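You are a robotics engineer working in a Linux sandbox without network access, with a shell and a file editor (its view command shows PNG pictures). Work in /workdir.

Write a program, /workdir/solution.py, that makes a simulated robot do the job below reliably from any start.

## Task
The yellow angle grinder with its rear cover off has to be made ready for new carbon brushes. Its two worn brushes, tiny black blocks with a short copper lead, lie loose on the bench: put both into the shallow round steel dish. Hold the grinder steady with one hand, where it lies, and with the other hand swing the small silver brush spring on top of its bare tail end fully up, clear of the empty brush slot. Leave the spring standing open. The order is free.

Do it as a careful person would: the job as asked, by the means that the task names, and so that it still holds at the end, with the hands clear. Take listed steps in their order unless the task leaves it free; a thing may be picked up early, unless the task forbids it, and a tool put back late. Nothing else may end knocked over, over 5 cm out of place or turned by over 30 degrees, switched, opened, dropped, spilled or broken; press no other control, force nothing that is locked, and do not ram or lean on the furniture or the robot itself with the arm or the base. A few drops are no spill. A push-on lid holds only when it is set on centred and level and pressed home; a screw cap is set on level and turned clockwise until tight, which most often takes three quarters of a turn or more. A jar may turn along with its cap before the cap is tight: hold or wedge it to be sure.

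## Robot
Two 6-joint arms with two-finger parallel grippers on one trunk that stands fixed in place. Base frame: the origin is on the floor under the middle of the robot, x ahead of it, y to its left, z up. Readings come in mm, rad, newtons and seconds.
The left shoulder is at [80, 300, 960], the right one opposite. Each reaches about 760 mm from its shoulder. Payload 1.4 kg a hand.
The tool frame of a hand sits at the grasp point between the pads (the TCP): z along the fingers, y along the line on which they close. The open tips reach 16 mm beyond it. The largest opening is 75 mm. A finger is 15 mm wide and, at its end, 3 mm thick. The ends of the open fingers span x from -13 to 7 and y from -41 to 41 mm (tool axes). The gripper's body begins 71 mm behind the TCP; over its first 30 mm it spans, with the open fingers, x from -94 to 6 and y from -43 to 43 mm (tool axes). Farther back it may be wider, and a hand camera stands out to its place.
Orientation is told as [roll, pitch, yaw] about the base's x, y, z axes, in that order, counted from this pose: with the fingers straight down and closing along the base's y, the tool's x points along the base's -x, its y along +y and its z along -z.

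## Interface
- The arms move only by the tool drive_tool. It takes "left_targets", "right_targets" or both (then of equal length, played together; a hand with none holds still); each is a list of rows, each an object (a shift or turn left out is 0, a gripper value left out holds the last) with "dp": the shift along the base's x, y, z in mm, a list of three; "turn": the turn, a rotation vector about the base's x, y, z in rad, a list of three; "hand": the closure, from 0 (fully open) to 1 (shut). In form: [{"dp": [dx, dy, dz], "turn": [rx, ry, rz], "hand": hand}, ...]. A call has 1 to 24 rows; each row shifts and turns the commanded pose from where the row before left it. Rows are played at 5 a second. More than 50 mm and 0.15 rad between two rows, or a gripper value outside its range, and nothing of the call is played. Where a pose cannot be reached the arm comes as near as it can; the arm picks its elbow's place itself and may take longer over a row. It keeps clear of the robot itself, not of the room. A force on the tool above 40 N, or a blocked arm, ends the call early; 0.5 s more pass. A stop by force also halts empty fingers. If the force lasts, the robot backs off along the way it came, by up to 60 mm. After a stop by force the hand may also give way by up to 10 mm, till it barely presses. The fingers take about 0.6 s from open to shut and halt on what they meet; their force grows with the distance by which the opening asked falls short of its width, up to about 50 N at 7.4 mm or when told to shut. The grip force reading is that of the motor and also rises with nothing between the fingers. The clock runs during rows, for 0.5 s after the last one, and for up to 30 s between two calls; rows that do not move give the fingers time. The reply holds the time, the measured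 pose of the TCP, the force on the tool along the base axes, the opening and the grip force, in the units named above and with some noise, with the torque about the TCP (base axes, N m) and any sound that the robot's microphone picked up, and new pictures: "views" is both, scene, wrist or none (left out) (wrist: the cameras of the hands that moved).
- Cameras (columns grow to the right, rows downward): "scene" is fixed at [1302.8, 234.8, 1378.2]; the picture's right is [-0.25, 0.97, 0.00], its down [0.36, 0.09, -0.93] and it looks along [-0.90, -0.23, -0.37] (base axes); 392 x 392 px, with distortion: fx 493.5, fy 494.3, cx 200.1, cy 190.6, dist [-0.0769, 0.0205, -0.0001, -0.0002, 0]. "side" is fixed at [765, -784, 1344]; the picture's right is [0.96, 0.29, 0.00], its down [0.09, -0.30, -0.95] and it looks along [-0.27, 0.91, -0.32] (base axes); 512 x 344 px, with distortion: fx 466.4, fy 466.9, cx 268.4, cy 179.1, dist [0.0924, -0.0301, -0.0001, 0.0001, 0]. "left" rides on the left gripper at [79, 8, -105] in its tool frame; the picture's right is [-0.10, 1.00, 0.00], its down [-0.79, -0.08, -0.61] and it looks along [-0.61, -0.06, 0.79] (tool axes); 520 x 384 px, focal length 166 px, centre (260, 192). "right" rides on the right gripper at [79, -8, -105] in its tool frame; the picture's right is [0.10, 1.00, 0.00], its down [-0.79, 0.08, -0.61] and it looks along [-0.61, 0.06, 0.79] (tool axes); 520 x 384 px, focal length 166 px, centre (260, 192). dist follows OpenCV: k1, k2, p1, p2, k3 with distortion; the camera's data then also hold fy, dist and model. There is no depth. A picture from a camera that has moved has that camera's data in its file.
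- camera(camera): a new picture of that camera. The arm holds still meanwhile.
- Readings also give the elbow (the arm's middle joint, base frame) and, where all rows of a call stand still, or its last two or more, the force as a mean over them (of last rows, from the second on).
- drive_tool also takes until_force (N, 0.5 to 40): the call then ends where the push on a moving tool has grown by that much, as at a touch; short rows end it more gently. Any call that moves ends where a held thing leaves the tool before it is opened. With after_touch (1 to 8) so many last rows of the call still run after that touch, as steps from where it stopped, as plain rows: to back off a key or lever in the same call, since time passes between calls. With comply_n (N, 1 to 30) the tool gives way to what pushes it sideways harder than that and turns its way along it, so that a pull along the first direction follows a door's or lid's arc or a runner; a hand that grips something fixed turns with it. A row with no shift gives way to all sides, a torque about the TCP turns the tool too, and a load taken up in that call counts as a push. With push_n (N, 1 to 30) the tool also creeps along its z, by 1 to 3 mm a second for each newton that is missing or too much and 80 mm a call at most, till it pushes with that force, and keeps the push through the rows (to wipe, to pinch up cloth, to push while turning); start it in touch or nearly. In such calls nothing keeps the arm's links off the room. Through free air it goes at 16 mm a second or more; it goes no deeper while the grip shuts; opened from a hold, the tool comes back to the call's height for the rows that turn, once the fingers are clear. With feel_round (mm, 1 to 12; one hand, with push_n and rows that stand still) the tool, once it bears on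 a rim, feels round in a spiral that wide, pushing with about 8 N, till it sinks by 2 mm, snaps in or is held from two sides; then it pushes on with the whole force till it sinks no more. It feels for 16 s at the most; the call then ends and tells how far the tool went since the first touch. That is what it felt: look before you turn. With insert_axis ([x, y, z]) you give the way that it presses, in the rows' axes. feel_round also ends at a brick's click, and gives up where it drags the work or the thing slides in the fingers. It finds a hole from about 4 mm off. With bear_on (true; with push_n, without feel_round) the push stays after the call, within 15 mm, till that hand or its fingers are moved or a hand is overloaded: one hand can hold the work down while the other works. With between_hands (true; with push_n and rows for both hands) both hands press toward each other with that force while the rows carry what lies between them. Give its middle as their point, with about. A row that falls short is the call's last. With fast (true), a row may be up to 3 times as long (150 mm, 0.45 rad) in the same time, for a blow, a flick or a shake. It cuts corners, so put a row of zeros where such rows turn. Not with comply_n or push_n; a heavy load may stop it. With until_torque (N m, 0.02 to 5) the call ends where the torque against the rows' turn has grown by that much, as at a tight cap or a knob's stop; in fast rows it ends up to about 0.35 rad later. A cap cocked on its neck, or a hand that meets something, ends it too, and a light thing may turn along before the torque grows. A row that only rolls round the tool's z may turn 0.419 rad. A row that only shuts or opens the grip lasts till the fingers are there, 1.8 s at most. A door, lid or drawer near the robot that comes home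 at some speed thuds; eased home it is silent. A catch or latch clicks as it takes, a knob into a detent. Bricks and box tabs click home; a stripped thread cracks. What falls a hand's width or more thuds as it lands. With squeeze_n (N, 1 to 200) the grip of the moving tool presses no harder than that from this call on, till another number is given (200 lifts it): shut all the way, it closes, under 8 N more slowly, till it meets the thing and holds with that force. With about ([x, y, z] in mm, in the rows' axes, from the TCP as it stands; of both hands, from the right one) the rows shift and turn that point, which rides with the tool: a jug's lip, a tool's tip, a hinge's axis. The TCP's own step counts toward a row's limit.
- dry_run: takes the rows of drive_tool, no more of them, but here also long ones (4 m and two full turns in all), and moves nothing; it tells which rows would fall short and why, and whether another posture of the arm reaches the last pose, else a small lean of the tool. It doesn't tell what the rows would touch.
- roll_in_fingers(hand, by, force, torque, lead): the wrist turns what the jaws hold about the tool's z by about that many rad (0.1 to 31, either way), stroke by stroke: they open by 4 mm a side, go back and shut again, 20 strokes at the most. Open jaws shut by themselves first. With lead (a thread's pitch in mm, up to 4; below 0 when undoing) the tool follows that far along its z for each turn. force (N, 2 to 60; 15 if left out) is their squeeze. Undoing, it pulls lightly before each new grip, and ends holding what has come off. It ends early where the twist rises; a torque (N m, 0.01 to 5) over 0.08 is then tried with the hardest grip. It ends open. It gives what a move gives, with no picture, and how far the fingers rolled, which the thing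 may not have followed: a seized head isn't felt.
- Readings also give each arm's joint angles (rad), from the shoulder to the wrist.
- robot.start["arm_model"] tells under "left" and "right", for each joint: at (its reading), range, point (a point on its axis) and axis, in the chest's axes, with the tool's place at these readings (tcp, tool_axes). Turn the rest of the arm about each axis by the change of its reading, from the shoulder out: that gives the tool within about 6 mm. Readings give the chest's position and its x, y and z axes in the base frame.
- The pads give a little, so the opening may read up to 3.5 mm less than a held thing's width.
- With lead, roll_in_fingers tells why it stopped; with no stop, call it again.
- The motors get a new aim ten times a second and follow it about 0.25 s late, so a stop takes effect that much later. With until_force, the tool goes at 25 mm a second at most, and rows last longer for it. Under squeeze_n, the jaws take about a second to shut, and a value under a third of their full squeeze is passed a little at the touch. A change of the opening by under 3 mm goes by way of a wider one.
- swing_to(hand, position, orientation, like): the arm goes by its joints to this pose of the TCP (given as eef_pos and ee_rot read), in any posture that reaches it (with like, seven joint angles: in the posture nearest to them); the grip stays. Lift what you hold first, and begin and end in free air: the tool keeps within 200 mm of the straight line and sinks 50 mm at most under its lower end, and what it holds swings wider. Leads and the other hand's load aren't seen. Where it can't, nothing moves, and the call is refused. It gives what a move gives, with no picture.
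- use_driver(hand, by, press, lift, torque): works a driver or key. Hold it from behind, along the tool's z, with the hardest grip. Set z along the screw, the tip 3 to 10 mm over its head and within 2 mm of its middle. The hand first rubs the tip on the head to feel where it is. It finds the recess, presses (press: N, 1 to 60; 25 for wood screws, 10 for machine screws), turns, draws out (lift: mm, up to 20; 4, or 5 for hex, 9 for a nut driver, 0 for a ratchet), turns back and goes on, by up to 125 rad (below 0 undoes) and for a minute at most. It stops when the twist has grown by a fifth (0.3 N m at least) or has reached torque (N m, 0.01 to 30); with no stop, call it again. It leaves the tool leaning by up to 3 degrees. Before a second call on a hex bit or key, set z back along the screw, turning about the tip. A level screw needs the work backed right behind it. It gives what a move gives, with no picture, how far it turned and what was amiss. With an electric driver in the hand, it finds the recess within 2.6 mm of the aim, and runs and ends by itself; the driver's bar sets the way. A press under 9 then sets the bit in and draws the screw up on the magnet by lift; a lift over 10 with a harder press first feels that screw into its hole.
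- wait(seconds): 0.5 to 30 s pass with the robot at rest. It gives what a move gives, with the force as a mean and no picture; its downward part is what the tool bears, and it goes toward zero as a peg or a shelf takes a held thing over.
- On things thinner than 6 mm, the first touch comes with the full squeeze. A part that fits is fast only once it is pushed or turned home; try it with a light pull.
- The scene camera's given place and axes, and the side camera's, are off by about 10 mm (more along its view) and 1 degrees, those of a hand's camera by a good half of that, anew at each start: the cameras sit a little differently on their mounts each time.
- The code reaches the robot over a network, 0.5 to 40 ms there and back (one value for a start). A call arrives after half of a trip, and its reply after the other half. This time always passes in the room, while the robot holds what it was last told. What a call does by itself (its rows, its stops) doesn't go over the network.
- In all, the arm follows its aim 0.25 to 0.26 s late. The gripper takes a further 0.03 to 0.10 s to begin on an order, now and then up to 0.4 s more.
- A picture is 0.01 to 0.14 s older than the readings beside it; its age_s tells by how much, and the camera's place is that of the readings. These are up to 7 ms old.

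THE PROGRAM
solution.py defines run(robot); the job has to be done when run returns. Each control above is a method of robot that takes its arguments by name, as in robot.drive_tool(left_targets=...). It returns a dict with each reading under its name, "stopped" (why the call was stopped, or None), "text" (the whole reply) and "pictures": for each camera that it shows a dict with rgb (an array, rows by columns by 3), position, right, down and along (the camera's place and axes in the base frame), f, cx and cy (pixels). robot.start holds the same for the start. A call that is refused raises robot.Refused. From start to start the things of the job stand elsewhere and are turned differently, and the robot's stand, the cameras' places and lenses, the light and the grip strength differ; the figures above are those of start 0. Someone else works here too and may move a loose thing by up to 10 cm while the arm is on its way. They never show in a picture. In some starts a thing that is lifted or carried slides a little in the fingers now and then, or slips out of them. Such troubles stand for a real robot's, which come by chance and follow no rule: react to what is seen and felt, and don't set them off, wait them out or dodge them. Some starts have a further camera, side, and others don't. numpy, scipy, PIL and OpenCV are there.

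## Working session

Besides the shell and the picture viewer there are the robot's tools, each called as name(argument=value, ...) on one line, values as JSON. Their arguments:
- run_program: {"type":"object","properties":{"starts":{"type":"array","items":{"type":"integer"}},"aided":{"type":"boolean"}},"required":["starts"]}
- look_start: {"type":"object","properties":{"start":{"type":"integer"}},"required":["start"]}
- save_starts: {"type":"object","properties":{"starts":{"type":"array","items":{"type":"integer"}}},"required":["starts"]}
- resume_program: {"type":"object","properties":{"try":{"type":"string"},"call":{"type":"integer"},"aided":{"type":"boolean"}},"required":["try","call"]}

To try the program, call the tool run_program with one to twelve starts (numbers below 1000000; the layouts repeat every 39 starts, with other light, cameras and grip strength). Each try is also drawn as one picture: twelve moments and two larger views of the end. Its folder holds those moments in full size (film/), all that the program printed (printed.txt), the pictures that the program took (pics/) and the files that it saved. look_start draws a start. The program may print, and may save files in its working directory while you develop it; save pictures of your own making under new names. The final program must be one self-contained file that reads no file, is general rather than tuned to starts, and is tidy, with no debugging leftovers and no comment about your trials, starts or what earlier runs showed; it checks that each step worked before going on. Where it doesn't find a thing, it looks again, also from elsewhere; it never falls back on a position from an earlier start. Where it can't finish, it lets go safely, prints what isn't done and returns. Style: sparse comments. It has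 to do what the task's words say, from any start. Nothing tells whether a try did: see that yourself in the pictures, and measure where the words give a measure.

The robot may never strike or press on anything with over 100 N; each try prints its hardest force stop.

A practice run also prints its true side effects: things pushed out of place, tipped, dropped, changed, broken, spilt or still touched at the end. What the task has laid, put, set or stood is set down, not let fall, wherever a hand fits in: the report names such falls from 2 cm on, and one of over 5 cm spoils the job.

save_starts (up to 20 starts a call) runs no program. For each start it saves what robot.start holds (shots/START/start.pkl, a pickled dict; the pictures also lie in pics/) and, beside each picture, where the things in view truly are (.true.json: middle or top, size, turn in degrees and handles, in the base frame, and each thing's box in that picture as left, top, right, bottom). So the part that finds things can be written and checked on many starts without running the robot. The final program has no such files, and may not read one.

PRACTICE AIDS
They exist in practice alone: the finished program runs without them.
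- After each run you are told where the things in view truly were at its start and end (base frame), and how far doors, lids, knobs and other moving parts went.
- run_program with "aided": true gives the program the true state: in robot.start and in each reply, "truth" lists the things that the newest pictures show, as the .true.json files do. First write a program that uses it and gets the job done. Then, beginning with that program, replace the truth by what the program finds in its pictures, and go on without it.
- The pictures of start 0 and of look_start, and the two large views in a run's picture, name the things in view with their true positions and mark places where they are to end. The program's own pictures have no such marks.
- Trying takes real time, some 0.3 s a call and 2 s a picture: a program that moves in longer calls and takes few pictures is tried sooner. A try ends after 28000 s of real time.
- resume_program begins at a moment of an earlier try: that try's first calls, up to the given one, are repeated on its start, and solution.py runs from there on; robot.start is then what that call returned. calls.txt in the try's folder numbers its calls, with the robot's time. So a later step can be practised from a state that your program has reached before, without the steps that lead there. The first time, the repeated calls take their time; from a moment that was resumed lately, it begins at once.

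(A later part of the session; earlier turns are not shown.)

```bash
cd /workdir && cat src/f_brush.py
```

```text
# --------------------------------------------------------------- the brushes

def hover_point(target, rotation):
    return target - 20 * rotation[..., 2] + 14 * UP


def pinch_risk(brush, position, rotation, opening):
    """Roughly the chance that a pinch fails, for many tool poses and openings."""
    def in_tool(points):
        x, y, z = np.moveaxis((points - position[:, None]) @ rotation, -1, 0)
        slanted = np.interp(z, [-20, 0, 13, TIP_END], [33, 13, 7, TIP_HALF_WIDTH])
        return np.min([TIP_END - z, 6.7 - x, 0.9 * (x + slanted)], 0), np.abs(y), z

    half, tilt = opening[:, None] / 2, np.abs(rotation[:, 2, 1:2])
    # The terminal or the block has to lie well between the pads; a tilted hand gets at nothing that is low.
    depth, aside, _ = in_tool(brush.grips)
    low = np.interp(brush.grips[:, 2] - brush.floor, [2.5, 9], [1.6, 0.05])
    risk = (0.11 * np.logaddexp(0, 2 - depth) + 0.003 * aside ** 2 + low * tilt ** 2).min(1)

    depth, aside, z = in_tool(brush.points)
    struck = (np.min([aside - half, half + 4 - aside, depth], 0) / 4 + 0.75).clip(0, 1)
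    risk += 0.035 * (struck ** 2 * (TIP_END + 1 - z).clip(0, 6)).max(1)

    depth, aside, _ = in_tool(brush.others[::2])
    risk += 0.25 * np.log1p(((np.minimum(depth, half + 4 - aside) / 2 + 0.75).clip(0, 1).sum(1) / 15) ** 2)

    corners = np.abs(rotation[:, 2, 0]) * TIP_HALF_WIDTH + tilt[:, 0] * (opening / 2 + FINGERTIP_THICKNESS)
    lowest = position[:, 2] + rotation[:, 2, 2] * (TIP_END - 0.5) - corners - brush.floor
    return risk + 0.02 * np.logaddexp(0, -lowest) ** 3


def plan_pinch(rig, arm, brush):
    """Where the pinch point goes, the tool's axes, and the opening to approach with."""
    def unpack(plans):
        return plans[:, :3], attitude(*plans[:, 3:6].T), plans[:, 6].clip(*PINCH_OPENINGS)

    def cost(plans):
        target, rotation, opening = unpack(plans)
        position = target - rotation @ PINCH_POINT
        hover = hover_point(position, rotation)
        strain = np.maximum(*(rig.strain(arm, p, rotation, PINCH_OPENINGS[1], 18, 16) for p in (position, hover)))
        hidden = ~rig.room.in_sight(brush.terminal, hover + rotation @ arm.lens()[0])
        return pinch_risk(brush, position, rotation, opening) + 0.1 * strain + 0.3 * hidden

    count, rng = 100000, rig.rng
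    plans = np.c_[brush.grips[rng.integers(0, 2, count)] + rng.normal(0, 2, (count, 3)),
                  rig.angles(arm, brush.terminal, count), rng.uniform(*PINCH_OPENINGS, count)]
    target, rotation, _ = unpack(plans)
    position = target - rotation @ PINCH_POINT
    spheres = hand_spheres(arm, 0)[FINGER_SPHERES:]
    gap = (position[:, 2:] + rotation[:, 2] @ spheres[:, :3].T - spheres[:, 3]).min(1) - brush.floor
    plans = plans[np.argsort(-np.min([arm.inverse(position, rotation)[1], gap / 200, np.full(count, 0.05)], 0), kind="stable")[:6000]]
    for k in range(9):
        costs = cost(plans)
        best = plans[np.argsort(costs)[:max(80 - 10 * k, 10)]]
        steps = np.array([1.5, 1.5, 1.5, 0.12, 0.08, 0.15, 2.5]) * 0.75 ** k
        plans = np.vstack([best, best[np.arange(1200) % len(best)] + rng.normal(size=(1200, 7)) * steps])
    if costs.min() > 0.1 * BARRED:
        raise Failure("a brush is out of reach")
    target, rotation, opening = (part[0] for part in unpack(best))
    position = target - rotation @ PINCH_POINT  #dbg
    print("pinch cost %.2f lean %.2f tilt %.2f open %.0f bend %.2f" % (costs.min(), best[0, 4], rotation[2, 1], opening, arm.inverse(position, rotation)[0][2]),  #dbg
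          "gap %.1f" % np.minimum(*rig.clearances(arm, position, rotation, 15))[FINGER_SPHERES:].min(), (brush.terminal - target) @ rotation, "others", len(brush.others))  #dbg
    return target, rotation, opening


def pick_brush(rig, arm, brush):
    """Pinch the brush and lift it; return the pose of the pinch, or None if nothing is held."""
    planned, rotation, opening = plan_pinch(rig, arm, brush)
    back, offset = -rotation[:, 2], rotation @ PINCH_POINT
    hover = hover_point(planned, rotation)
    if not rig.travel(arm, arm.inverse(hover - offset, rotation)[0], opening=opening):
        return None
    shift, clarity = brush.sight(rig.look(arm))
    print("sight", shift, "%.2f" % clarity, end=" ")  #dbg
    if clarity < 0.7:
        return None
    target = planned + shift
    held = False
    if rig.glide(arm, target + 14 * back - offset, rotation, step=4) and rig.settle(arm, target + 12 * back, PINCH_POINT, 1.5) < 5:
        shift, clarity = brush.sight(rig.look(arm))
        print(shift, "%.2f" % clarity, end=" ")  #dbg
        if clarity > 0.7:
            target = (target + planned + shift) / 2
        if rig.glide(arm, target - offset, rotation, step=3) and rig.settle(arm, target, PINCH_POINT, 1.2) < 5:
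            print((arm.locate(PINCH_POINT) - target) @ rotation, end=" ")  #dbg
            rig.drive(arm, [], opening=0, rest=7, squeeze_n=15)
            print("shut", arm.opening, end=" ")  #dbg
            held = holds_brush(arm)
            if not held:
                rig.drive(arm, [], opening=opening, rest=4)
    rig.glide(arm, hover + 8 * UP - offset, rotation, step=5)
    print("lifted", arm.opening)  #dbg
    return (target, rotation) if held and holds_brush(arm) else None


def holds_brush(arm):
    return 1.2 < arm.opening < RELEASE_OPENING + 3


def plan_release(rig, arm, taken):
    """A place just over the dish's floor, apart from the taken ones, and tool axes that reach it."""
    room, count = rig.room, 60000
    radius, bearing, extra = rig.rng.uniform([0, 0, -25], [40, 2 * np.pi, 25], (count, 3)).T
    target = np.r_[room.dish[:2], room.bench] + radius[:, None] * heading(bearing) + np.outer(RELEASE_HEIGHT + extra.clip(0), UP)
    rotation = attitude(*rig.angles(arm, room.dish, count).T)
    cost = rig.strain(arm, target - rotation @ PINCH_POINT, rotation, RELEASE_OPENING, 0, 10)
    cost += 0.2 * (radius / 36) ** 2 + (extra.clip(0) / 12) ** 2 + 0.03 * np.linalg.norm(rotation - arm.pose()[1], axis=(1, 2)) ** 2
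    for offset in taken:
        cost += (1 - np.linalg.norm((target - room.dish - offset)[:, :2], axis=1) / 35).clip(0) ** 2 * 3
    if cost.min() > BARRED:
        raise Failure("the dish is out of reach")
    k = cost.argmin()
    position = target - rotation @ PINCH_POINT  #dbg
    print("release cost %.2f lean %.2f tilt %.2f bend %.2f" % (cost[k], np.arccos(-rotation[k, 2, 2]), rotation[k, 2, 1], arm.inverse(position[k], rotation[k])[0][2]),  #dbg
          "gap %.1f" % rig.clearances(arm, position[k], rotation[k], RELEASE_OPENING)[0].min(), target[k] - room.dish+[0,0,room.dish[2]-room.bench])  #dbg
    return target[k], rotation[k]


def track_dish(room, views, doubt, reach=130):
    """Follow the dish if it shows farther from its place than these pictures can err; return whether it shows."""
    dish, fit = find_dish(views, Area(room.dish - reach, room.dish + reach, 2), room.bench)
    print("dish", dish - room.dish if fit > 0.3 else "", "%.2f" % fit, end=" ")  #dbg
    if fit > 0.35 and np.hypot(*(dish - room.dish)[:2]) > doubt:
        room.dish = dish
    return fit > 0.3


def inspect_dish(rig, arm):
    room = rig.room
    for distances, extent, reach in (((120, 300), 60, 130), ((200, 380), 120, 200), ((200, 380), 120, 400)):
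        views = rig.inspect(arm, np.r_[room.dish[:2], room.bench + DISH_FLOOR], 3, distances, extent, steepness=0.8)
        if len(views) > 1 and track_dish(room, views, 3, reach):
            return views
    raise Failure("the dish is not to be seen")


def set_down(rig, arm, target, rotation):
    """Lower the pinched brush from above onto the target and let go of it."""
    position = target - rotation @ PINCH_POINT
    above = arm.raised(arm.inverse(position, rotation)[0], 0.1)
    rig.glide(arm, position + 8 * UP, rotation)
    rig.glide(arm, position, rotation, step=4)
    rig.settle(arm, target, PINCH_POINT, 2.5)
    print("down", arm.locate(PINCH_POINT) - target, arm.opening)  #dbg
    rig.drive(arm, [], opening=max(RELEASE_OPENING, arm.opening + 5), rest=4)
    rig.glide(arm, position + 15 * UP, rotation, step=5, opening=RELEASE_OPENING + 9)
    rig.sweep(arm, above, step=10)


def carry_to_dish(rig, arm, taken):
    """Set the pinched brush down in the dish; return False if it is lost on the way."""
    room = rig.room
    for doubt in (8, 12, 16, 20):
        dish = room.dish
        target, rotation = plan_release(rig, arm, taken)
        arrived = rig.travel(arm, arm.raised(arm.inverse(target - rotation @ PINCH_POINT, rotation)[0], 0.1))
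        if not holds_brush(arm):
            return False
        if arrived and track_dish(room, [rig.look(arm)], doubt) and room.dish is dish:
            set_down(rig, arm, target, rotation)
            taken.append(target - dish)
            return True
        inspect_dish(rig, arm)
    raise Failure("the hand does not get over the dish")


class Search:
    """Leads to brushes on the bench: spots to look at closely, and regions to look over for such spots."""

    def __init__(self, rig):
        self.rig, self.leads, self.refuted, self.looks = rig, [], [], 0
        (x0, y0), (x1, y1) = WORKSPACE
        for arm, corners in ((rig.right, ((x0, y0), (x1, 100))), (rig.left, ((x0, -100), (x1, y1)))):
            self.add_spots([view for view in rig.survey.views if view.arm is arm], Area(*corners, 1.25))
        for place in grid(np.arange(x0 + 120, x1 - 100, 170), np.arange(y0 + 120, y1, 170), [rig.room.bench]):
            if rig.room.on_bench(place):
                self.leads.append((0.2 - np.linalg.norm(place - rig.room.dish) / 8000, place, True))

    def add_spots(self, views, area):
        room = self.rig.room
        for score, terminal in find_brushes(views, area, room.bench, 10):
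            score *= 1 if room.on_bench(terminal) else 0.4
            score *= 1 if room.gaps(np.r_[terminal[:2], room.bench + 12][None])[0] > 4 else 0.6
            score *= 0.5 ** sum(np.linalg.norm(terminal - places, axis=1).min() < 15 for places in self.refuted)
            known = [k for k, (_, place, wide) in enumerate(self.leads) if not wide and np.linalg.norm(terminal - place) < 15]
            if known:
                score = max(score, self.leads.pop(known[0])[0])
            if score > 0.15 and np.hypot(*(terminal - room.dish)[:2]) > DISH_RADIUS - 10:
                self.leads.append((score, terminal, False))

    def follow(self, place, wide):
        """Look here before anywhere else."""
        self.leads.append((1, np.r_[place[:2], self.rig.room.bench], wide))

    def next_brush(self):
        """The arm to use, and the brush."""
        rig, room = self.rig, self.rig.room
        while self.leads and self.looks < 40:
            self.looks += 1
            self.leads.sort(key=lambda lead: lead[0])
            promise, place, wide = self.leads.pop()
            arm = rig.take_arm(lambda a: max(a.reach(place), a.reach(room.dish) - 45))
            views = rig.inspect(arm, place, *((4, (150, 320), 100, 0.8) if wide else (3, (80, 260), 30)))
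            print("\nlead %.2f" % promise, place.round(), wide, arm.name, len(views), end=" ")  #dbg
            if len(views) < 2:
                continue
            track_dish(room, views, 18)
            if wide:
                self.add_spots(views, Area(place - 170, place + 170, 1))
                continue
            brush = Brush(views, place, room.bench)
            if brush.brass > 0.16 and 0.08 < brush.likeness < 0.34:
                views += rig.inspect(arm, brush.terminal, 2, (80, 260), 30)
                brush = Brush(views, place, room.bench)
            print("close %.2f" % brush.likeness, brush.terminal - place, "wu"[brush.form[1][2] > 3], np.degrees(brush.pose[3:]).round())  #dbg
            KEEP(views, place, brush.likeness, brush.terminal)  #dbg
            if brush.likeness > 0.22:
                if np.hypot(*(brush.terminal - place)[:2]) > 12:
                    self.leads.append((promise / 2, place, False))
                return arm, brush
            self.refuted.append((place, brush.terminal))
            if promise == 1 or promise > 0.27 and brush.brass < 0.2:
                self.leads.append((0.26, place, True))
        raise Failure("no further brush is to be seen")


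def stow_brushes(rig):
    search, taken, carried, stowed = Search(rig), [], 0, 0
    for _ in range(10):
        arm, brush = search.next_brush()
        pinch = pick_brush(rig, arm, brush)
        if pinch is None:
            search.follow(brush.terminal, False)
            continue
        carried += 1
        try:
            carry_to_dish(rig, arm, taken)
        finally:
            if holds_brush(arm) and rig.travel(arm, arm.raised(arm.inverse(pinch[0] - pinch[1] @ PINCH_POINT, pinch[1])[0], 0.1)):
                set_down(rig, arm, *pinch)
        last = arm.locate(PINCH_POINT)
        for _ in range(2):
            count = count_terminals(inspect_dish(rig, arm), rig.room.dish, rig.room.bench)
            if count > stowed:
                break
        else:
            search.follow(last, True)
        stowed = min(count, carried)
        if stowed >= 2:
            return
    raise Failure("a brush cannot be picked up")
```

```bash
cd /workdir && sed -n 296,446p src/a_core.py
```

```text
        plane = (pixels - self.centre) / self.f
        return unit(np.concatenate([plane, np.ones_like(plane[..., :1])], -1) @ self.rotation.T)

    def sample(self, points, image=None):
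        """Values of the picture at these points, and whether each point is in sight."""
        pixels = self.project(points).astype(np.float32)
        flat = pixels.reshape(-1, 2)
        padded = np.pad(flat, ((0, -len(flat) % 1024), (0, 0))).reshape(-1, 1024, 2)
        image = self.rgb if image is None else image
        values = cv2.remap(image, padded, None, cv2.INTER_LINEAR, borderMode=cv2.BORDER_REPLICATE)
        seen = cv2.remap(self.free, padded, None, cv2.INTER_LINEAR).ravel()[:len(flat)] == 255
        values = values.reshape((-1,) + image.shape[2:])[:len(flat)]
        return values.reshape(pixels.shape[:-1] + image.shape[2:]), seen.reshape(pixels.shape[:-1])

    def on_plane(self, image, area, height):
        """The picture as it falls on a level area (rows along x), and where that area is in sight."""
        (x, y), step = area.corner, area.step
        to_room = np.array([[0, step, x], [step, 0, y], [0, 0, height]]) - np.outer(self.position, UP)
        lens = np.array([[self.f, 0, self.centre[0]], [0, self.f, self.centre[1]], [0, 0, 1]])
        warp = lens @ self.rotation.T @ to_room
        values, free = (cv2.warpPerspective(i, warp, area.shape[::-1], flags=cv2.INTER_LINEAR | cv2.WARP_INVERSE_MAP)
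                        for i in (image, self.free))
        rows, columns = np.ogrid[:area.shape[0], :area.shape[1]]
        return values, (free == 255) & (warp[2, 0] * columns + warp[2, 1] * rows + warp[2, 2] > 15)


class Area:
    """A grid of cells over the bench."""

    def __init__(self, low, high, step):
        self.corner, self.step = np.array(low[:2], float), step
        self.shape = tuple(int(n) + 1 for n in (np.array(high[:2]) - self.corner) / step)
        self.xy = self.corner + step * np.moveaxis(np.indices(self.shape), 0, -1)

    def distance(self, point):
        return np.hypot(self.xy[..., 0] - point[0], self.xy[..., 1] - point[1])

    def blur(self, image, size):
        return cv2.GaussianBlur(np.asarray(image, np.float32), (0, 0), size / self.step)


class Survey:
    """Bundle adjustment of features, camera poses and the arms' calibration."""

    PLAY = np.radians([0.07, 0.04, 0.04, 0.06, 0.1, 0.1])
    SPREAD = np.r_[np.radians([1.5, 0.7, 0.7, 3, 2, 2]), np.radians([1e-3, 0.4, 0.3, 0.4, 0.2, 0.1]),
                   5, 5, 5, np.radians([0.6, 0.6, 0.2])]

    def __init__(self, arms):
        self.arms = arms
        self.sift = cv2.SIFT_create(1500, contrastThreshold=0.012, edgeThreshold=8, enable_precise_upscale=True)
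        self.mean = np.zeros(18 * len(arms))
        self.information = np.diag(np.tile(self.SPREAD, len(arms)) ** -2.0)
        self.learnt = self.information
        self.restart()

    def restart(self):
        """Forget the features but keep what they told about the arms."""
        self.mean = np.concatenate([arm.calibration for arm in self.arms])
        self.information = self.learnt
        self.views, self.links, self.first = [], [], [0]

    def add(self, view):
        grey = cv2.cvtColor(view.rgb, cv2.COLOR_RGB2GRAY)
        grey = (255 * (grey / 255.0) ** 0.7).astype(np.uint8)
        keys, words = self.sift.detectAndCompute(grey, cv2.erode(view.free, np.ones((21, 21), np.uint8)))
        view.pixels = np.array([k.pt for k in keys]).reshape(-1, 2)
        view.words = np.sqrt(words / words.sum(1, keepdims=True)) if keys else np.zeros((0, 128))
        gaps = [np.linalg.norm(v.position - view.position) + 150 * np.linalg.norm(v.rotation - view.rotation)
                for v in self.views]
        for i in np.argsort(gaps)[:8]:
            self.links.append(self._match(self.views[i], view) + [self.first[i], self.first[-1]])
        self.views.append(view)
        self.first.append(self.first[-1] + len(view.pixels))

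    def sight_fingers(self, arm):
        """Pin the camera on its mount by where the open fingertips show in its pictures."""
        views = [v for v in self.views if v.arm is arm and v.opening > MAX_OPENING - 2]
        bright = np.percentile([v.rgb.mean(2) for v in views], 80, axis=0)
        image = ndimage.gaussian_filter(np.log(np.minimum(bright, np.percentile(bright, 60)) + 10), 0.7)
        view, k = views[0], 18 * self.arms.index(arm) + 12
        shifts = grid(np.arange(-7, 7, 0.1), np.arange(-7, 7, 0.1))
        for side in (-1, 1):
            outline = (FINGERTIP_OUTLINE + [0, MAX_OPENING / 2, 0]) * [1, side, 1]
            corners = view.project(view.tool_position + outline @ view.tool_rotation.T)
            contrast = np.zeros(len(shifts))
            for a, b in zip(corners, corners[1:]):
                normal = unit((b - a)[::-1] * [1, -1])
                normal *= np.sign(normal @ (a + b - 2 * corners.mean(0)))
                for point in np.linspace(a, b, 9)[1:-1]:
                    outside, inside = (ndimage.map_coordinates(image, (point + n + shifts).T[::-1], order=1)
                                       for n in (normal, -normal))
                    contrast += (outside - inside) / 21
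            if contrast.max() < 0.12:
                continue
            place, axes = arm.lens()
            local = (outline[1] - place) @ axes
            by_local = np.c_[np.eye(2), -local[:2] / local[2]] * view.f / local[2]
            jacobian = np.zeros((2, len(self.mean)))
            jacobian[:, k:k + 6] = by_local @ np.hstack([-axes.T, skew(local)])
            self._observe(jacobian, shifts[contrast.argmax()], 0.4)

    def level(self, slope):
        """Use the knowledge that the bench, which shows with this slope, is level."""
        jacobian = np.zeros((2, len(self.mean)))
        for view in self.views:
            k = 18 * self.arms.index(view.arm)
            jacobian[:, k:k + 18] += view.place()[1][3:5] / len(self.views)
        self._observe(jacobian, np.array([-slope[1], slope[0]]), 0.001)

    def _observe(self, jacobian, error, spread):
        error = error + jacobian @ (np.concatenate([arm.calibration for arm in self.arms]) - self.mean)
        self.information = self.information + jacobian.T @ jacobian / spread ** 2
        self.mean = self.mean + np.linalg.solve(self.information, jacobian.T @ error / spread ** 2)

    @staticmethod
    def _match(a, b):
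        none = np.zeros((0, 2), int)
        if min(len(a.words), len(b.words)) < 15:
            return none
        likeness = a.words @ b.words.T
        second, best = np.partition(likeness, -2, axis=1)[:, -2:].T
        j = likeness.argmax(1)
        i = np.nonzero((likeness.argmax(0)[j] == np.arange(len(j))) & (1 - best < 0.62 * (1 - second)) & (best > 0.9))[0]
        j = j[i]
        ra, rb, base = a.rays(a.pixels[i]), b.rays(b.pixels[j]), b.position - a.position
        plausible = np.linalg.norm(ra - rb, axis=1) < 0.15 + np.linalg.norm(base) / 50
        if np.linalg.norm(base) > 30:
            plausible &= (np.abs((unit(np.cross(base, ra)) * rb).sum(1)) < 0.15) & ((ra - rb) @ unit(base) > -0.15)
        i, j = i[plausible], j[plausible]
        if len(i) < 15:
            return none
        _, good = cv2.findEssentialMat((a.pixels[i] - a.centre) / a.f, (b.pixels[j] - b.centre) / b.f,
                                       np.eye(3), cv2.RANSAC, 0.999, 1 / a.f)
        return none if good is None or good.sum() < 14 else np.c_[i, j][good.ravel() > 0]

    def _tracks(self):
        """For each sighting of a feature: its view, its track and its pixel."""
        links, total = np.vstack(self.links), self.first[-1]
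        label = connected_components(sparse.coo_matrix((np.ones(len(links)), links.T), (total, total)), False)[1]
        view = np.repeat(np.arange(len(self.views)), np.diff(self.first))
        keep = np.unique(label * len(self.views) + view, return_index=True)[1]
        keep = keep[np.bincount(label[keep])[label[keep]] >= 2]
        track = np.unique(label[keep], return_inverse=True)[1]
        return view[keep], track, np.vstack([(v.pixels - v.centre) / v.f for v in self.views])[keep]

    def solve(self, rounds=4, doubt=1.5):
        """Refine everything; doubt is the pixel error still believed in the first round."""
        views, n = self.views, len(self.views)
        if not sum(map(len, self.links)):
            return
```

```bash
cd /workdir && cat src/b_room.py src/c_find.py
```

```text
# ---------------------------------------------------------------- the bench

def sweep_planes(views, area, heights):
    """For each cell the height at which the pictures agree best, and how well they agree there."""
    scores = []
    for height in heights:
        total, squares, count, count_squares = np.zeros((4,) + area.shape, np.float32)
        for view in views:
            image, seen = view.on_plane(view.light, area, height)
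            steepness = np.clip(1.5 - area.distance(view.position) / max(view.position[2] - height, 1) / 2, 0, 1)
            weight = cv2.erode(seen.astype(np.uint8), np.ones((7, 7))) * steepness.astype(np.float32)
            detail = area.blur(image, 1.6) - area.blur(image, 6)
            detail *= weight / np.sqrt(area.blur(detail ** 2, 6) + 1e-5)
            total += detail
            squares += detail ** 2
            count += weight
            count_squares += weight ** 2
        scores.append(area.blur(total ** 2 - squares, 5) / (area.blur(count ** 2 - count_squares, 5) + 1.5))
    scores = np.array(scores)
    best = scores.argmax(0).clip(1, len(heights) - 2)
    below, peak, above = (np.take_along_axis(scores, best[None] + k, 0)[0] for k in (-1, 0, 1))
    between = (above - below) / np.maximum(4 * peak - 2 * above - 2 * below, 1e-6)
    agreement = np.where(scores.max(0) > peak, 0, peak - scores.min(0).clip(0))
    return heights[best] + between.clip(-1, 1) * (heights[1] - heights[0]), agreement


def fit_bench(views, area, heights):
    """The height of the bench in the middle of the area, and its slope."""
    relief, score = sweep_planes(views, area, heights)
    sure = score > 0.25
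    if sure.mean() < 0.03:
        raise Failure("the bench is not to be seen")
    relief, design = relief[sure], np.c_[np.ones(sure.sum()), area.xy[sure] - area.xy.mean((0, 1))]
    votes = [(np.abs(relief - height) < 5).sum() for height in heights]
    plane = np.array([heights[np.argmax(votes)], 0, 0])
    for scale in (6, 5, 4, 3, 2, 2, 1.5, 1.5, 1, 1, 1):
        weight = 1 / (1 + ((design @ plane - relief) / scale) ** 2)
        plane = np.linalg.lstsq(design * weight[:, None], relief * weight, rcond=None)[0]
    return plane[0], plane[1:]


def hand_spheres(arm, opening):
    """Spheres that cover the hand (tool frame: x, y, z, radius), those of the fingers first."""
    finger = np.array([[x, radius, z, radius] for z, radius, edge in FINGER_SECTIONS
                       for x in np.linspace(edge + radius, 7 - radius, 2 + (z < -10))])
    fingers = ((finger + [0, opening / 2, 0, 0])[:, None] * [[1, 1, 1, 1], [1, -1, 1, 1]]).reshape(-1, 4)
    camera = arm.lens()[0]
    rest = [[-44, 0, -125, 40], [*arm.wrist_in_tool, 42], [*(camera + [3, 0, -4]), 17],
            [*(camera - [25, 0, 10]), 11], [*(camera - [50, 0, 15]), 11]]
    return np.vstack([fingers, grid([-74, -44, -14], [-24, 0, 24], [-90], [22]), rest])


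class Room:
    """What stands on the bench, and how far the hands are from it."""

    STEP, LEVELS = 4.0, 44

    def __init__(self, views, bench, dish, grinder):
        self.bench, self.dish, self.grinder = bench, dish, grinder
        self.area = Area(*WORKSPACE, self.STEP)
        fine = Area(*WORKSPACE, self.STEP / 2)
        relief, score = sweep_planes(views, fine, bench + np.arange(-8, 104, 4.0))
        self.bare = fine.blur((score > 0.25) & (np.abs(relief - bench) < 5), 20)[::2, ::2]
        relief = np.where(score > 0.25, relief - bench, 0)
        patches = ndimage.label((relief > 5) & (ndimage.morphological_gradient(relief, 3) < 5))[0]
        solid = ndimage.binary_dilation((patches > 0) & (np.bincount(patches.ravel())[patches] > 35))
        relief = ndimage.maximum_filter(np.where(solid, relief, 0), 2)[::2, ::2][:self.area.shape[0], :self.area.shape[1]]
        yellow = blend(views, lambda v: v.yellow, self.area, bench + 45) > 0.65
        relief = np.maximum(relief, 70 * ndimage.binary_opening(yellow, iterations=3))
        tops = np.dstack([self.area.xy, bench + relief])
        modelled = (self.area.distance(dish) < DISH_RADIUS + 14) | (self.from_grinder(tops) < 22)
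        self.relief = np.where(modelled, 0, relief)
        free = self.relief[..., None] < 4 + self.STEP * np.arange(self.LEVELS)
        self.distance = ndimage.distance_transform_edt(free, self.STEP).astype(np.float32)

    def from_grinder(self, points):
        local = (points - self.grinder[:3]) @ grinder_axes(self.grinder[3]) - GRINDER_AXIS
        x, y, z = np.moveaxis(local, -1, 0)
        distances = [np.maximum(np.hypot(x, z) - radius, np.maximum(a - y, y - b))
                     for a, b, radius in ((-80, 0, 25), (0, 100, 33), (100, 205, 41))]
        return np.min(distances + [np.maximum(np.hypot(x, y - 175) - 64, z + 18)], 0)

    def from_dish(self, points):
        radius, height = np.linalg.norm(points[..., :2] - self.dish[:2], axis=-1), points[..., 2] - self.bench
        wall = np.interp(height, [DISH_FLOOR, DISH_HEIGHT], [DISH_RADIUS - 13, DISH_RADIUS])
        return np.hypot(np.abs(radius - wall), np.maximum(height - DISH_HEIGHT, 0)) - 2

    def from_clutter(self, points):
        cells = (points - [*self.area.corner, self.bench + 4]) / self.STEP
        return ndimage.map_coordinates(self.distance, np.moveaxis(cells, -1, 0), order=1, mode="nearest")

    def on_bench(self, point):
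        return ndimage.map_coordinates(self.bare, np.c_[(point[:2] - self.area.corner) / self.STEP], order=0)[0] > 0.15

    def gaps(self, points):
        return np.min([self.from_grinder(points), self.from_dish(points), self.from_clutter(points)], 0)

    def in_sight(self, target, eyes):
        """Whether nothing stands between the target and each of the eyes."""
        return self.gaps(target + unit(eyes - target)[:, None] * np.c_[np.arange(24, 110, 6)]).min(1) > 3
# ------------------------------------------------------------ finding things

def climb(score, best, steps, rounds=8, tries=150):
    """Maximise a score, which takes many guesses at once, by ever smaller random steps."""
    rng = np.random.default_rng(0)
    for k in range(rounds):
        guesses = np.vstack([best, best + rng.normal(size=(tries, len(best))) * steps * 0.65 ** k])
        scores = score(guesses)
        best = guesses[scores.argmax()]
    return best, scores.max()


def peaks(image, area, spacing, count):
    """The cells of the highest local maxima."""
    cells = np.argwhere(image == ndimage.maximum_filter(image, int(spacing / area.step) | 1))
    return [tuple(c) for c in cells[np.argsort(-image[tuple(cells.T)])[:count]]]


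def blend(views, image, area, height, prior=0.1, treat=lambda plane: plane):
    """The mean of the views' images on a level plane; near and steep views count most."""
    total, weights = 0, prior
    for view in views:
        plane, seen = view.on_plane(image(view), area, height)
        drop = max(view.position[2] - height, 1)
        distance = np.hypot(area.distance(view.position), drop)
        weight = cv2.erode(seen.astype(np.uint8), np.ones((5, 5))) * drop / distance * (200 / distance) ** 2
        total, weights = total + treat(plane) * weight, weights + weight
    return total / weights


def find_dish(views, area, bench):
    """The middle of the dish's rim, and the share of the rim that shows as an edge."""
    def edges(plane):
        across, along = np.gradient(area.blur(plane, 1.5), area.step)
        slope = across + 1j * along
        return slope ** 2 / (area.blur(np.abs(slope) ** 2, 3) + 1e-4)

    reach = (DISH_RADIUS + 6) // area.step * area.step
    offset = Area([-reach] * 2, [reach] * 2, area.step).xy @ [1, 1j]
    ring = np.exp(-(np.abs(offset) - DISH_RADIUS) ** 2 / 8)
    ring = ring * np.exp(-2j * np.angle(offset)) / ring.sum()
    best = (None, 0)
    for height in bench + DISH_HEIGHT + np.arange(-4, 5, 2):
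        score = signal.fftconvolve(blend(views, lambda v: v.light, area, height, treat=edges), ring, "same").real
        if score.max() > best[1]:
            best = np.r_[area.xy.reshape(-1, 2)[score.argmax()], height], score.max()
    return best


def grinder_axes(yaw):
    return Rotation.from_euler("ZX", np.stack([yaw, np.full_like(yaw, GRINDER_TILT)], -1)).as_matrix()


def on_grinder(pose, points):
    """Points of the grinder's own frame in the room, for one or many poses (x, y, z, yaw)."""
    return np.asarray(points) @ np.swapaxes(grinder_axes(pose[..., 3]), -1, -2) + pose[..., None, :3]


def body_score(views, poses, gap):
    """How well the yellow in the pictures ends at the outline that the grinder's body would have."""
    y, inner, outer = BODY_SECTIONS.T
    middles = on_grinder(poses, np.outer(np.r_[y, BODY_END], [0, 1, 0]) + GRINDER_AXIS)
    axis, total, weights = grinder_axes(poses[:, 3])[:, None, :, 1], 0, 1.0
    for view in views:
        side = np.cross(axis, view.position - middles)
        distance, side = np.linalg.norm(side, axis=-1, keepdims=True), unit(side)
        facing, pairs = np.cross(side, axis), []
        for radius, end in ((inner - gap, -gap), (outer + gap, gap)):
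            cosine = np.minimum(radius[:, None] / distance[:, :-1], 1)
            near = middles[:, :-1] + radius[:, None] * cosine * facing[:, :-1]
            wide = radius[:, None] * np.sqrt(1 - cosine ** 2) * side[:, :-1]
            flange = middles[:, -1:] + end * axis + 35 * facing[:, -1:] + np.c_[[-15, -5, 5, 15]] * side[:, -1:]
            pairs.append(np.hstack([near + wide, near - wide, flange]))
        yellow, seen = view.sample(np.array(pairs), view.yellow)
        weight = seen.all(0) * (200 / np.linalg.norm(pairs[0] - view.position, axis=-1)) ** 2
        total, weights = total + weight * (yellow[0] - yellow[1]), weights + weight
    return (total / weights).mean(1)


def find_grinder(views, area, bench):
    """The pose of the grinder by its yellow body, and how well it fits."""
    yellow = area.blur(blend(views, lambda v: v.yellow, area, bench + 55), 15)
    fits = []
    for cell in peaks(yellow, area, 80, 4):
        along, yaw = grid([20, 50, 80, 110], np.arange(-np.pi, np.pi, 0.2)).T
        guesses = np.c_[np.r_[area.xy[cell], bench + POST_HEIGHT] - along[:, None] * heading(yaw + np.pi / 2), yaw]
        for guess in guesses[np.argsort(-body_score(views, guesses, 14))[:4]]:
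            fits.append(climb(lambda poses: body_score(views, poses, 10), guess, [12, 12, 0, 0.12], 4, 60))
    pose = max(fits, key=lambda fit: fit[1])[0]
    return climb(lambda poses: body_score(views, poses, 2.5), pose, [4, 4, 2, 0.04])


def tail_score(views, poses, patches):
    """How well the red in the pictures correlates with that of patches on the tail."""
    points = [grid(np.arange(x0, x1, 1.2), np.arange(y0, y1, 1.2), [z], [red]) for x0, x1, y0, y1, z, red in patches]
    points, expected = np.hsplit(np.vstack(points), [3])
    total = 0
    for view in views:
        red, seen = view.sample(on_grinder(poses, points), np.sqrt(view.rgb[..., 0], dtype=np.float32))
        count = seen.sum(1, keepdims=True) + 1e-6
        a, b = (seen * (v - (v * seen).sum(1, keepdims=True) / count) for v in (red, expected.T))
        total = total + (a * b).sum(1) / np.sqrt((a * a).sum(1) * (b * b).sum(1) + 1e-6) * seen.mean(1)
    return total / len(views)


def fit_tail(views, pose, doubt=5.0):
    """The grinder's pose from close pictures of its brush holder, and how well the holder fits."""
    pose = climb(lambda poses: tail_score(views, poses, TAIL_PATCHES), pose, [doubt, doubt, 2, 0], 5, 400)[0]
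    return climb(lambda poses: tail_score(views, poses, HOLDER_PATCHES), pose, [0.8, 0.8, 0.8, 0], 6)


def spring_angle(views, pose):
    """How far the spring stands open, by the silver line of its arm, and how clearly that line shows."""
    angles = np.radians(np.arange(-6.0, 87))
    out, across = heading(SPRING_SHUT + angles)[:, None], heading(SPRING_SHUT + angles + np.pi / 2)[:, None]
    line, total = out * np.c_[np.arange(4.5, SPRING_LENGTH, 0.7)] + SPRING_LEVEL * UP, 0
    for view in views:
        own = climb(lambda poses: tail_score([view], poses, HOLDER_PATCHES), pose, [0.7, 0.7, 0, 0], 5, 60)[0]
        (middle, *beside), seen = view.sample(on_grinder(own, np.array([line + k * across for k in (0, -1.6, 1.6)])),
                                              np.log(view.rgb[..., 2] + np.float32(25)))
        total = total + (seen.all(0) * (middle - np.max(beside, 0))).mean(1)
    return angles[total.argmax()], total.max() / len(views)


def spots(image, area, size, reach, rank):
    """How far the image stands out from a ring round each cell, of which the highest rank - 1 places may be taken."""
    image = area.blur(image, size)
    shifts = np.round(reach * heading(np.arange(12) * np.pi / 6)[:, :2] / area.step)
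    ring = np.sort([ndimage.shift(image, shift, order=0, mode="nearest") for shift in shifts], 0)
    return image - ring[-rank].clip(0)


def find_brushes(views, area, bench, count=8):
    """Places where a brass terminal shows beside a carbon block, as (score, terminal), the best first."""
    heights = bench + np.arange(2, 17, 1.5)
    brass = np.array([spots(blend(views, lambda v: v.contrast["brass"], area, h, 0.2), area, 1, 8, 1) for h in heights])
    carbon = spots(blend(views, lambda v: v.contrast["carbon"], area, bench + 2.5, 0.2), area, 1.5, 11, 2)
    alone = (1.1 - 1.5 * area.blur(blend(views, lambda v: v.yellow, area, bench + 10), 12)).clip(0.2, 1)
    found = []
    for cell in peaks(brass.max(0), area, 18, 8 * count):
        column, block = brass[(...,) + cell], carbon[area.distance(area.xy[cell]) < 14].max()
        score = np.sqrt(max(column.max(), 0) * max(block, 0)) * alone[cell]
        found.append((score, np.r_[area.xy[cell], heights[column.argmax()]]))
    return sorted(found, key=lambda f: -f[0])[:count]


def placed(poses, points):
    """Points of a thing in the room, for one or many poses (x, y, z, yaw, pitch, roll)."""
    return points @ np.swapaxes(Rotation.from_euler("ZYX", poses[..., 3:]).as_matrix(), -1, -2) + poses[..., None, :3]


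def brush_score(views, poses, form):
    """How well the pictures show a brush of this form at the poses."""
    def shown(points, image):
        values, seen = map(np.array, zip(*(view.sample(placed(poses, points), image(view)) for view in views)))
        return np.where(seen, values, np.nan)

    middle, half_size, lead = map(np.array, form)
    block = np.nan_to_num(np.fmin.reduce(shown(box(middle, half_size - 0.5, 1.7), lambda v: v.foreign)) - 0.75).mean(1)
    terminal = shown(box(0, TERMINAL_HALF_SIZE - 0.4, 1.3), lambda v: v.contrast["brass"] + 0.5 * v.foreign)
    copper = shown(polyline(lead), lambda v: v.contrast["copper"])
    return (block * (0.6 + half_size.prod() / 70) + np.nan_to_num(terminal).mean((0, 2))
            + 2.5 * np.nan_to_num(copper).mean((0, 2)))


def carve(views, points):
    """How surely each point is solid: in no picture does the bench show behind it."""
    foreign, seen = map(np.array, zip(*(view.sample(points, view.foreign) for view in views)))
    return np.where(seen, foreign, 1).min(0) * (seen.sum(0) >= 2)


class Brush:
    """A brush as fitted to close pictures, how much the thing is like one, and the solid points of things near it."""

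    def __init__(self, views, place, bench):
        self.brass, terminal = find_brushes(views, Area(place - 30, place + 30, 0.5), bench, 3)[0]
        points = box(np.r_[terminal[:2], bench + 10], [25, 25, 8.75], 1.25)
        solid = carve(views, points)
        near = (solid > 0.6) & (np.linalg.norm(points - terminal, axis=1) < 3.5)
        self._fit(views, points[near].mean(0) if near.sum() > 8 else terminal, bench)
        distance, raised = cKDTree(self.points).query(points)[0], points[:, 2] > self.floor + 2.5
        self.others = points[(solid > 0.95) & (distance > 3.5) & raised]

        # Other things have brass tabs too, but on a bulky body and with no copper lead.
        shell = raised & (np.abs(distance - 5) < 1.5) & (np.linalg.norm(points - self.grips[1], axis=1) < 12)
        bulk = (solid[shell] > 0.6).sum() / max(shell.sum(), 1)
        lead = points[np.abs(np.linalg.norm(points - self.terminal, axis=1) - 4.7) < 2.3]
        copper = np.sort([np.multiply(*view.sample(lead, view.contrast["copper"])) for view in views], 0)[-2].max()
        block = carve(views, box(self.grips[1], [1.5] * 3, 1.5)).mean()
        self.likeness = self.brass * np.clip(min(block / 0.7, (0.25 + min(copper, 0.25) - bulk) / 0.1), 0, 1) ** 2
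        print("[%.2f bulk %.2f copper %.2f block %.2f]" % (self.brass, bulk, copper, block), end=" ")  #dbg

    def _fit(self, views, terminal, bench):
        angles = np.arange(24) * np.pi / 12
        rests = np.vstack([grid(angles, angles, [0]), grid(angles, [0], [-np.pi / 2, np.pi / 2])])
        fits = []
        for form in BRUSH_FORMS:
            middle, half_size, lead = form
            outline = np.vstack([box(0, TERMINAL_HALF_SIZE, 4), box(middle, half_size, 3),
                                 polyline(lead) + [0, 0.8, 0], polyline(lead) - [0, 0.8, 0]])
            poses = np.c_[np.tile(terminal, (len(rests), 1)), rests]
            afloat = np.abs(placed(poses, outline)[..., 2].min(1) - bench)
            poses = poses[afloat <= max(7, afloat.min())]
            for pose in poses[np.argsort(0.17 * (poses[:, 4] != 0) - brush_score(views, poses, form))[:3]]:
                pose, fit = climb(lambda p: brush_score(views, p, form), pose, [0.7, 0.7, 0.7, 0.1, 0, 0], 5, 60)
                fits.append((fit - 0.17 * (pose[4] != 0), pose, form, outline))
        _, self.pose, self.form, outline = max(fits, key=lambda fit: fit[0])
        self.terminal, self.points = self.pose[:3], placed(self.pose, outline)
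        self.grips = placed(self.pose, np.array([[0, 0, 0], self.form[0]]))
        self.floor = (2 * self.points[:, 2].min() + bench) / 3

    def sight(self, view):
        """How far from its place the brush shows, across the line of sight, and how clearly."""
        along = unit(self.terminal - view.position)
        side = unit(np.cross(along, view.rotation[:, 1]))
        across = np.c_[[side, np.cross(along, side)], np.zeros((2, 3))]

        def score(shifts):
            return brush_score([view], self.pose + shifts @ across, self.form)

        shifts = grid(np.arange(-6, 6.1), np.arange(-6, 6.1))
        shift, fit = climb(score, shifts[score(shifts).argmax()], 0.5, 4, 40)
        return shift @ across[:, :3], fit


def count_terminals(views, dish, bench):
    """The number of brass terminals that show in the dish."""
    points = grid(np.arange(-66.0, 67), np.arange(-66.0, 67), np.arange(1, 20, 1.5))
    points = points[np.hypot(*points.T[:2]) < 66] + [*dish[:2], bench + DISH_FLOOR]
    blurs = [1.1 * view.f / np.linalg.norm(view.position - dish) for view in views]
    brass = np.array([np.multiply(*view.sample(points, cv2.GaussianBlur(view.contrast["brass on steel"], (0, 0), blur)))
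                      for view, blur in zip(views, blurs)])
    for count in range(2):
        score = (brass.mean(0) + np.sort(brass, 0)[-2]) / 2
        print("%.2f" % score.max(), (points[score.argmax()] - dish).round(), end=" ")  #dbg
        if score.max() < 0.18:
            return count
        best = points[score.argmax()]
        for values, view in zip(brass, views):
            values[np.linalg.norm(np.cross(points - best, unit(best - view.position)), axis=1) < 7] = 0
    return 2
```

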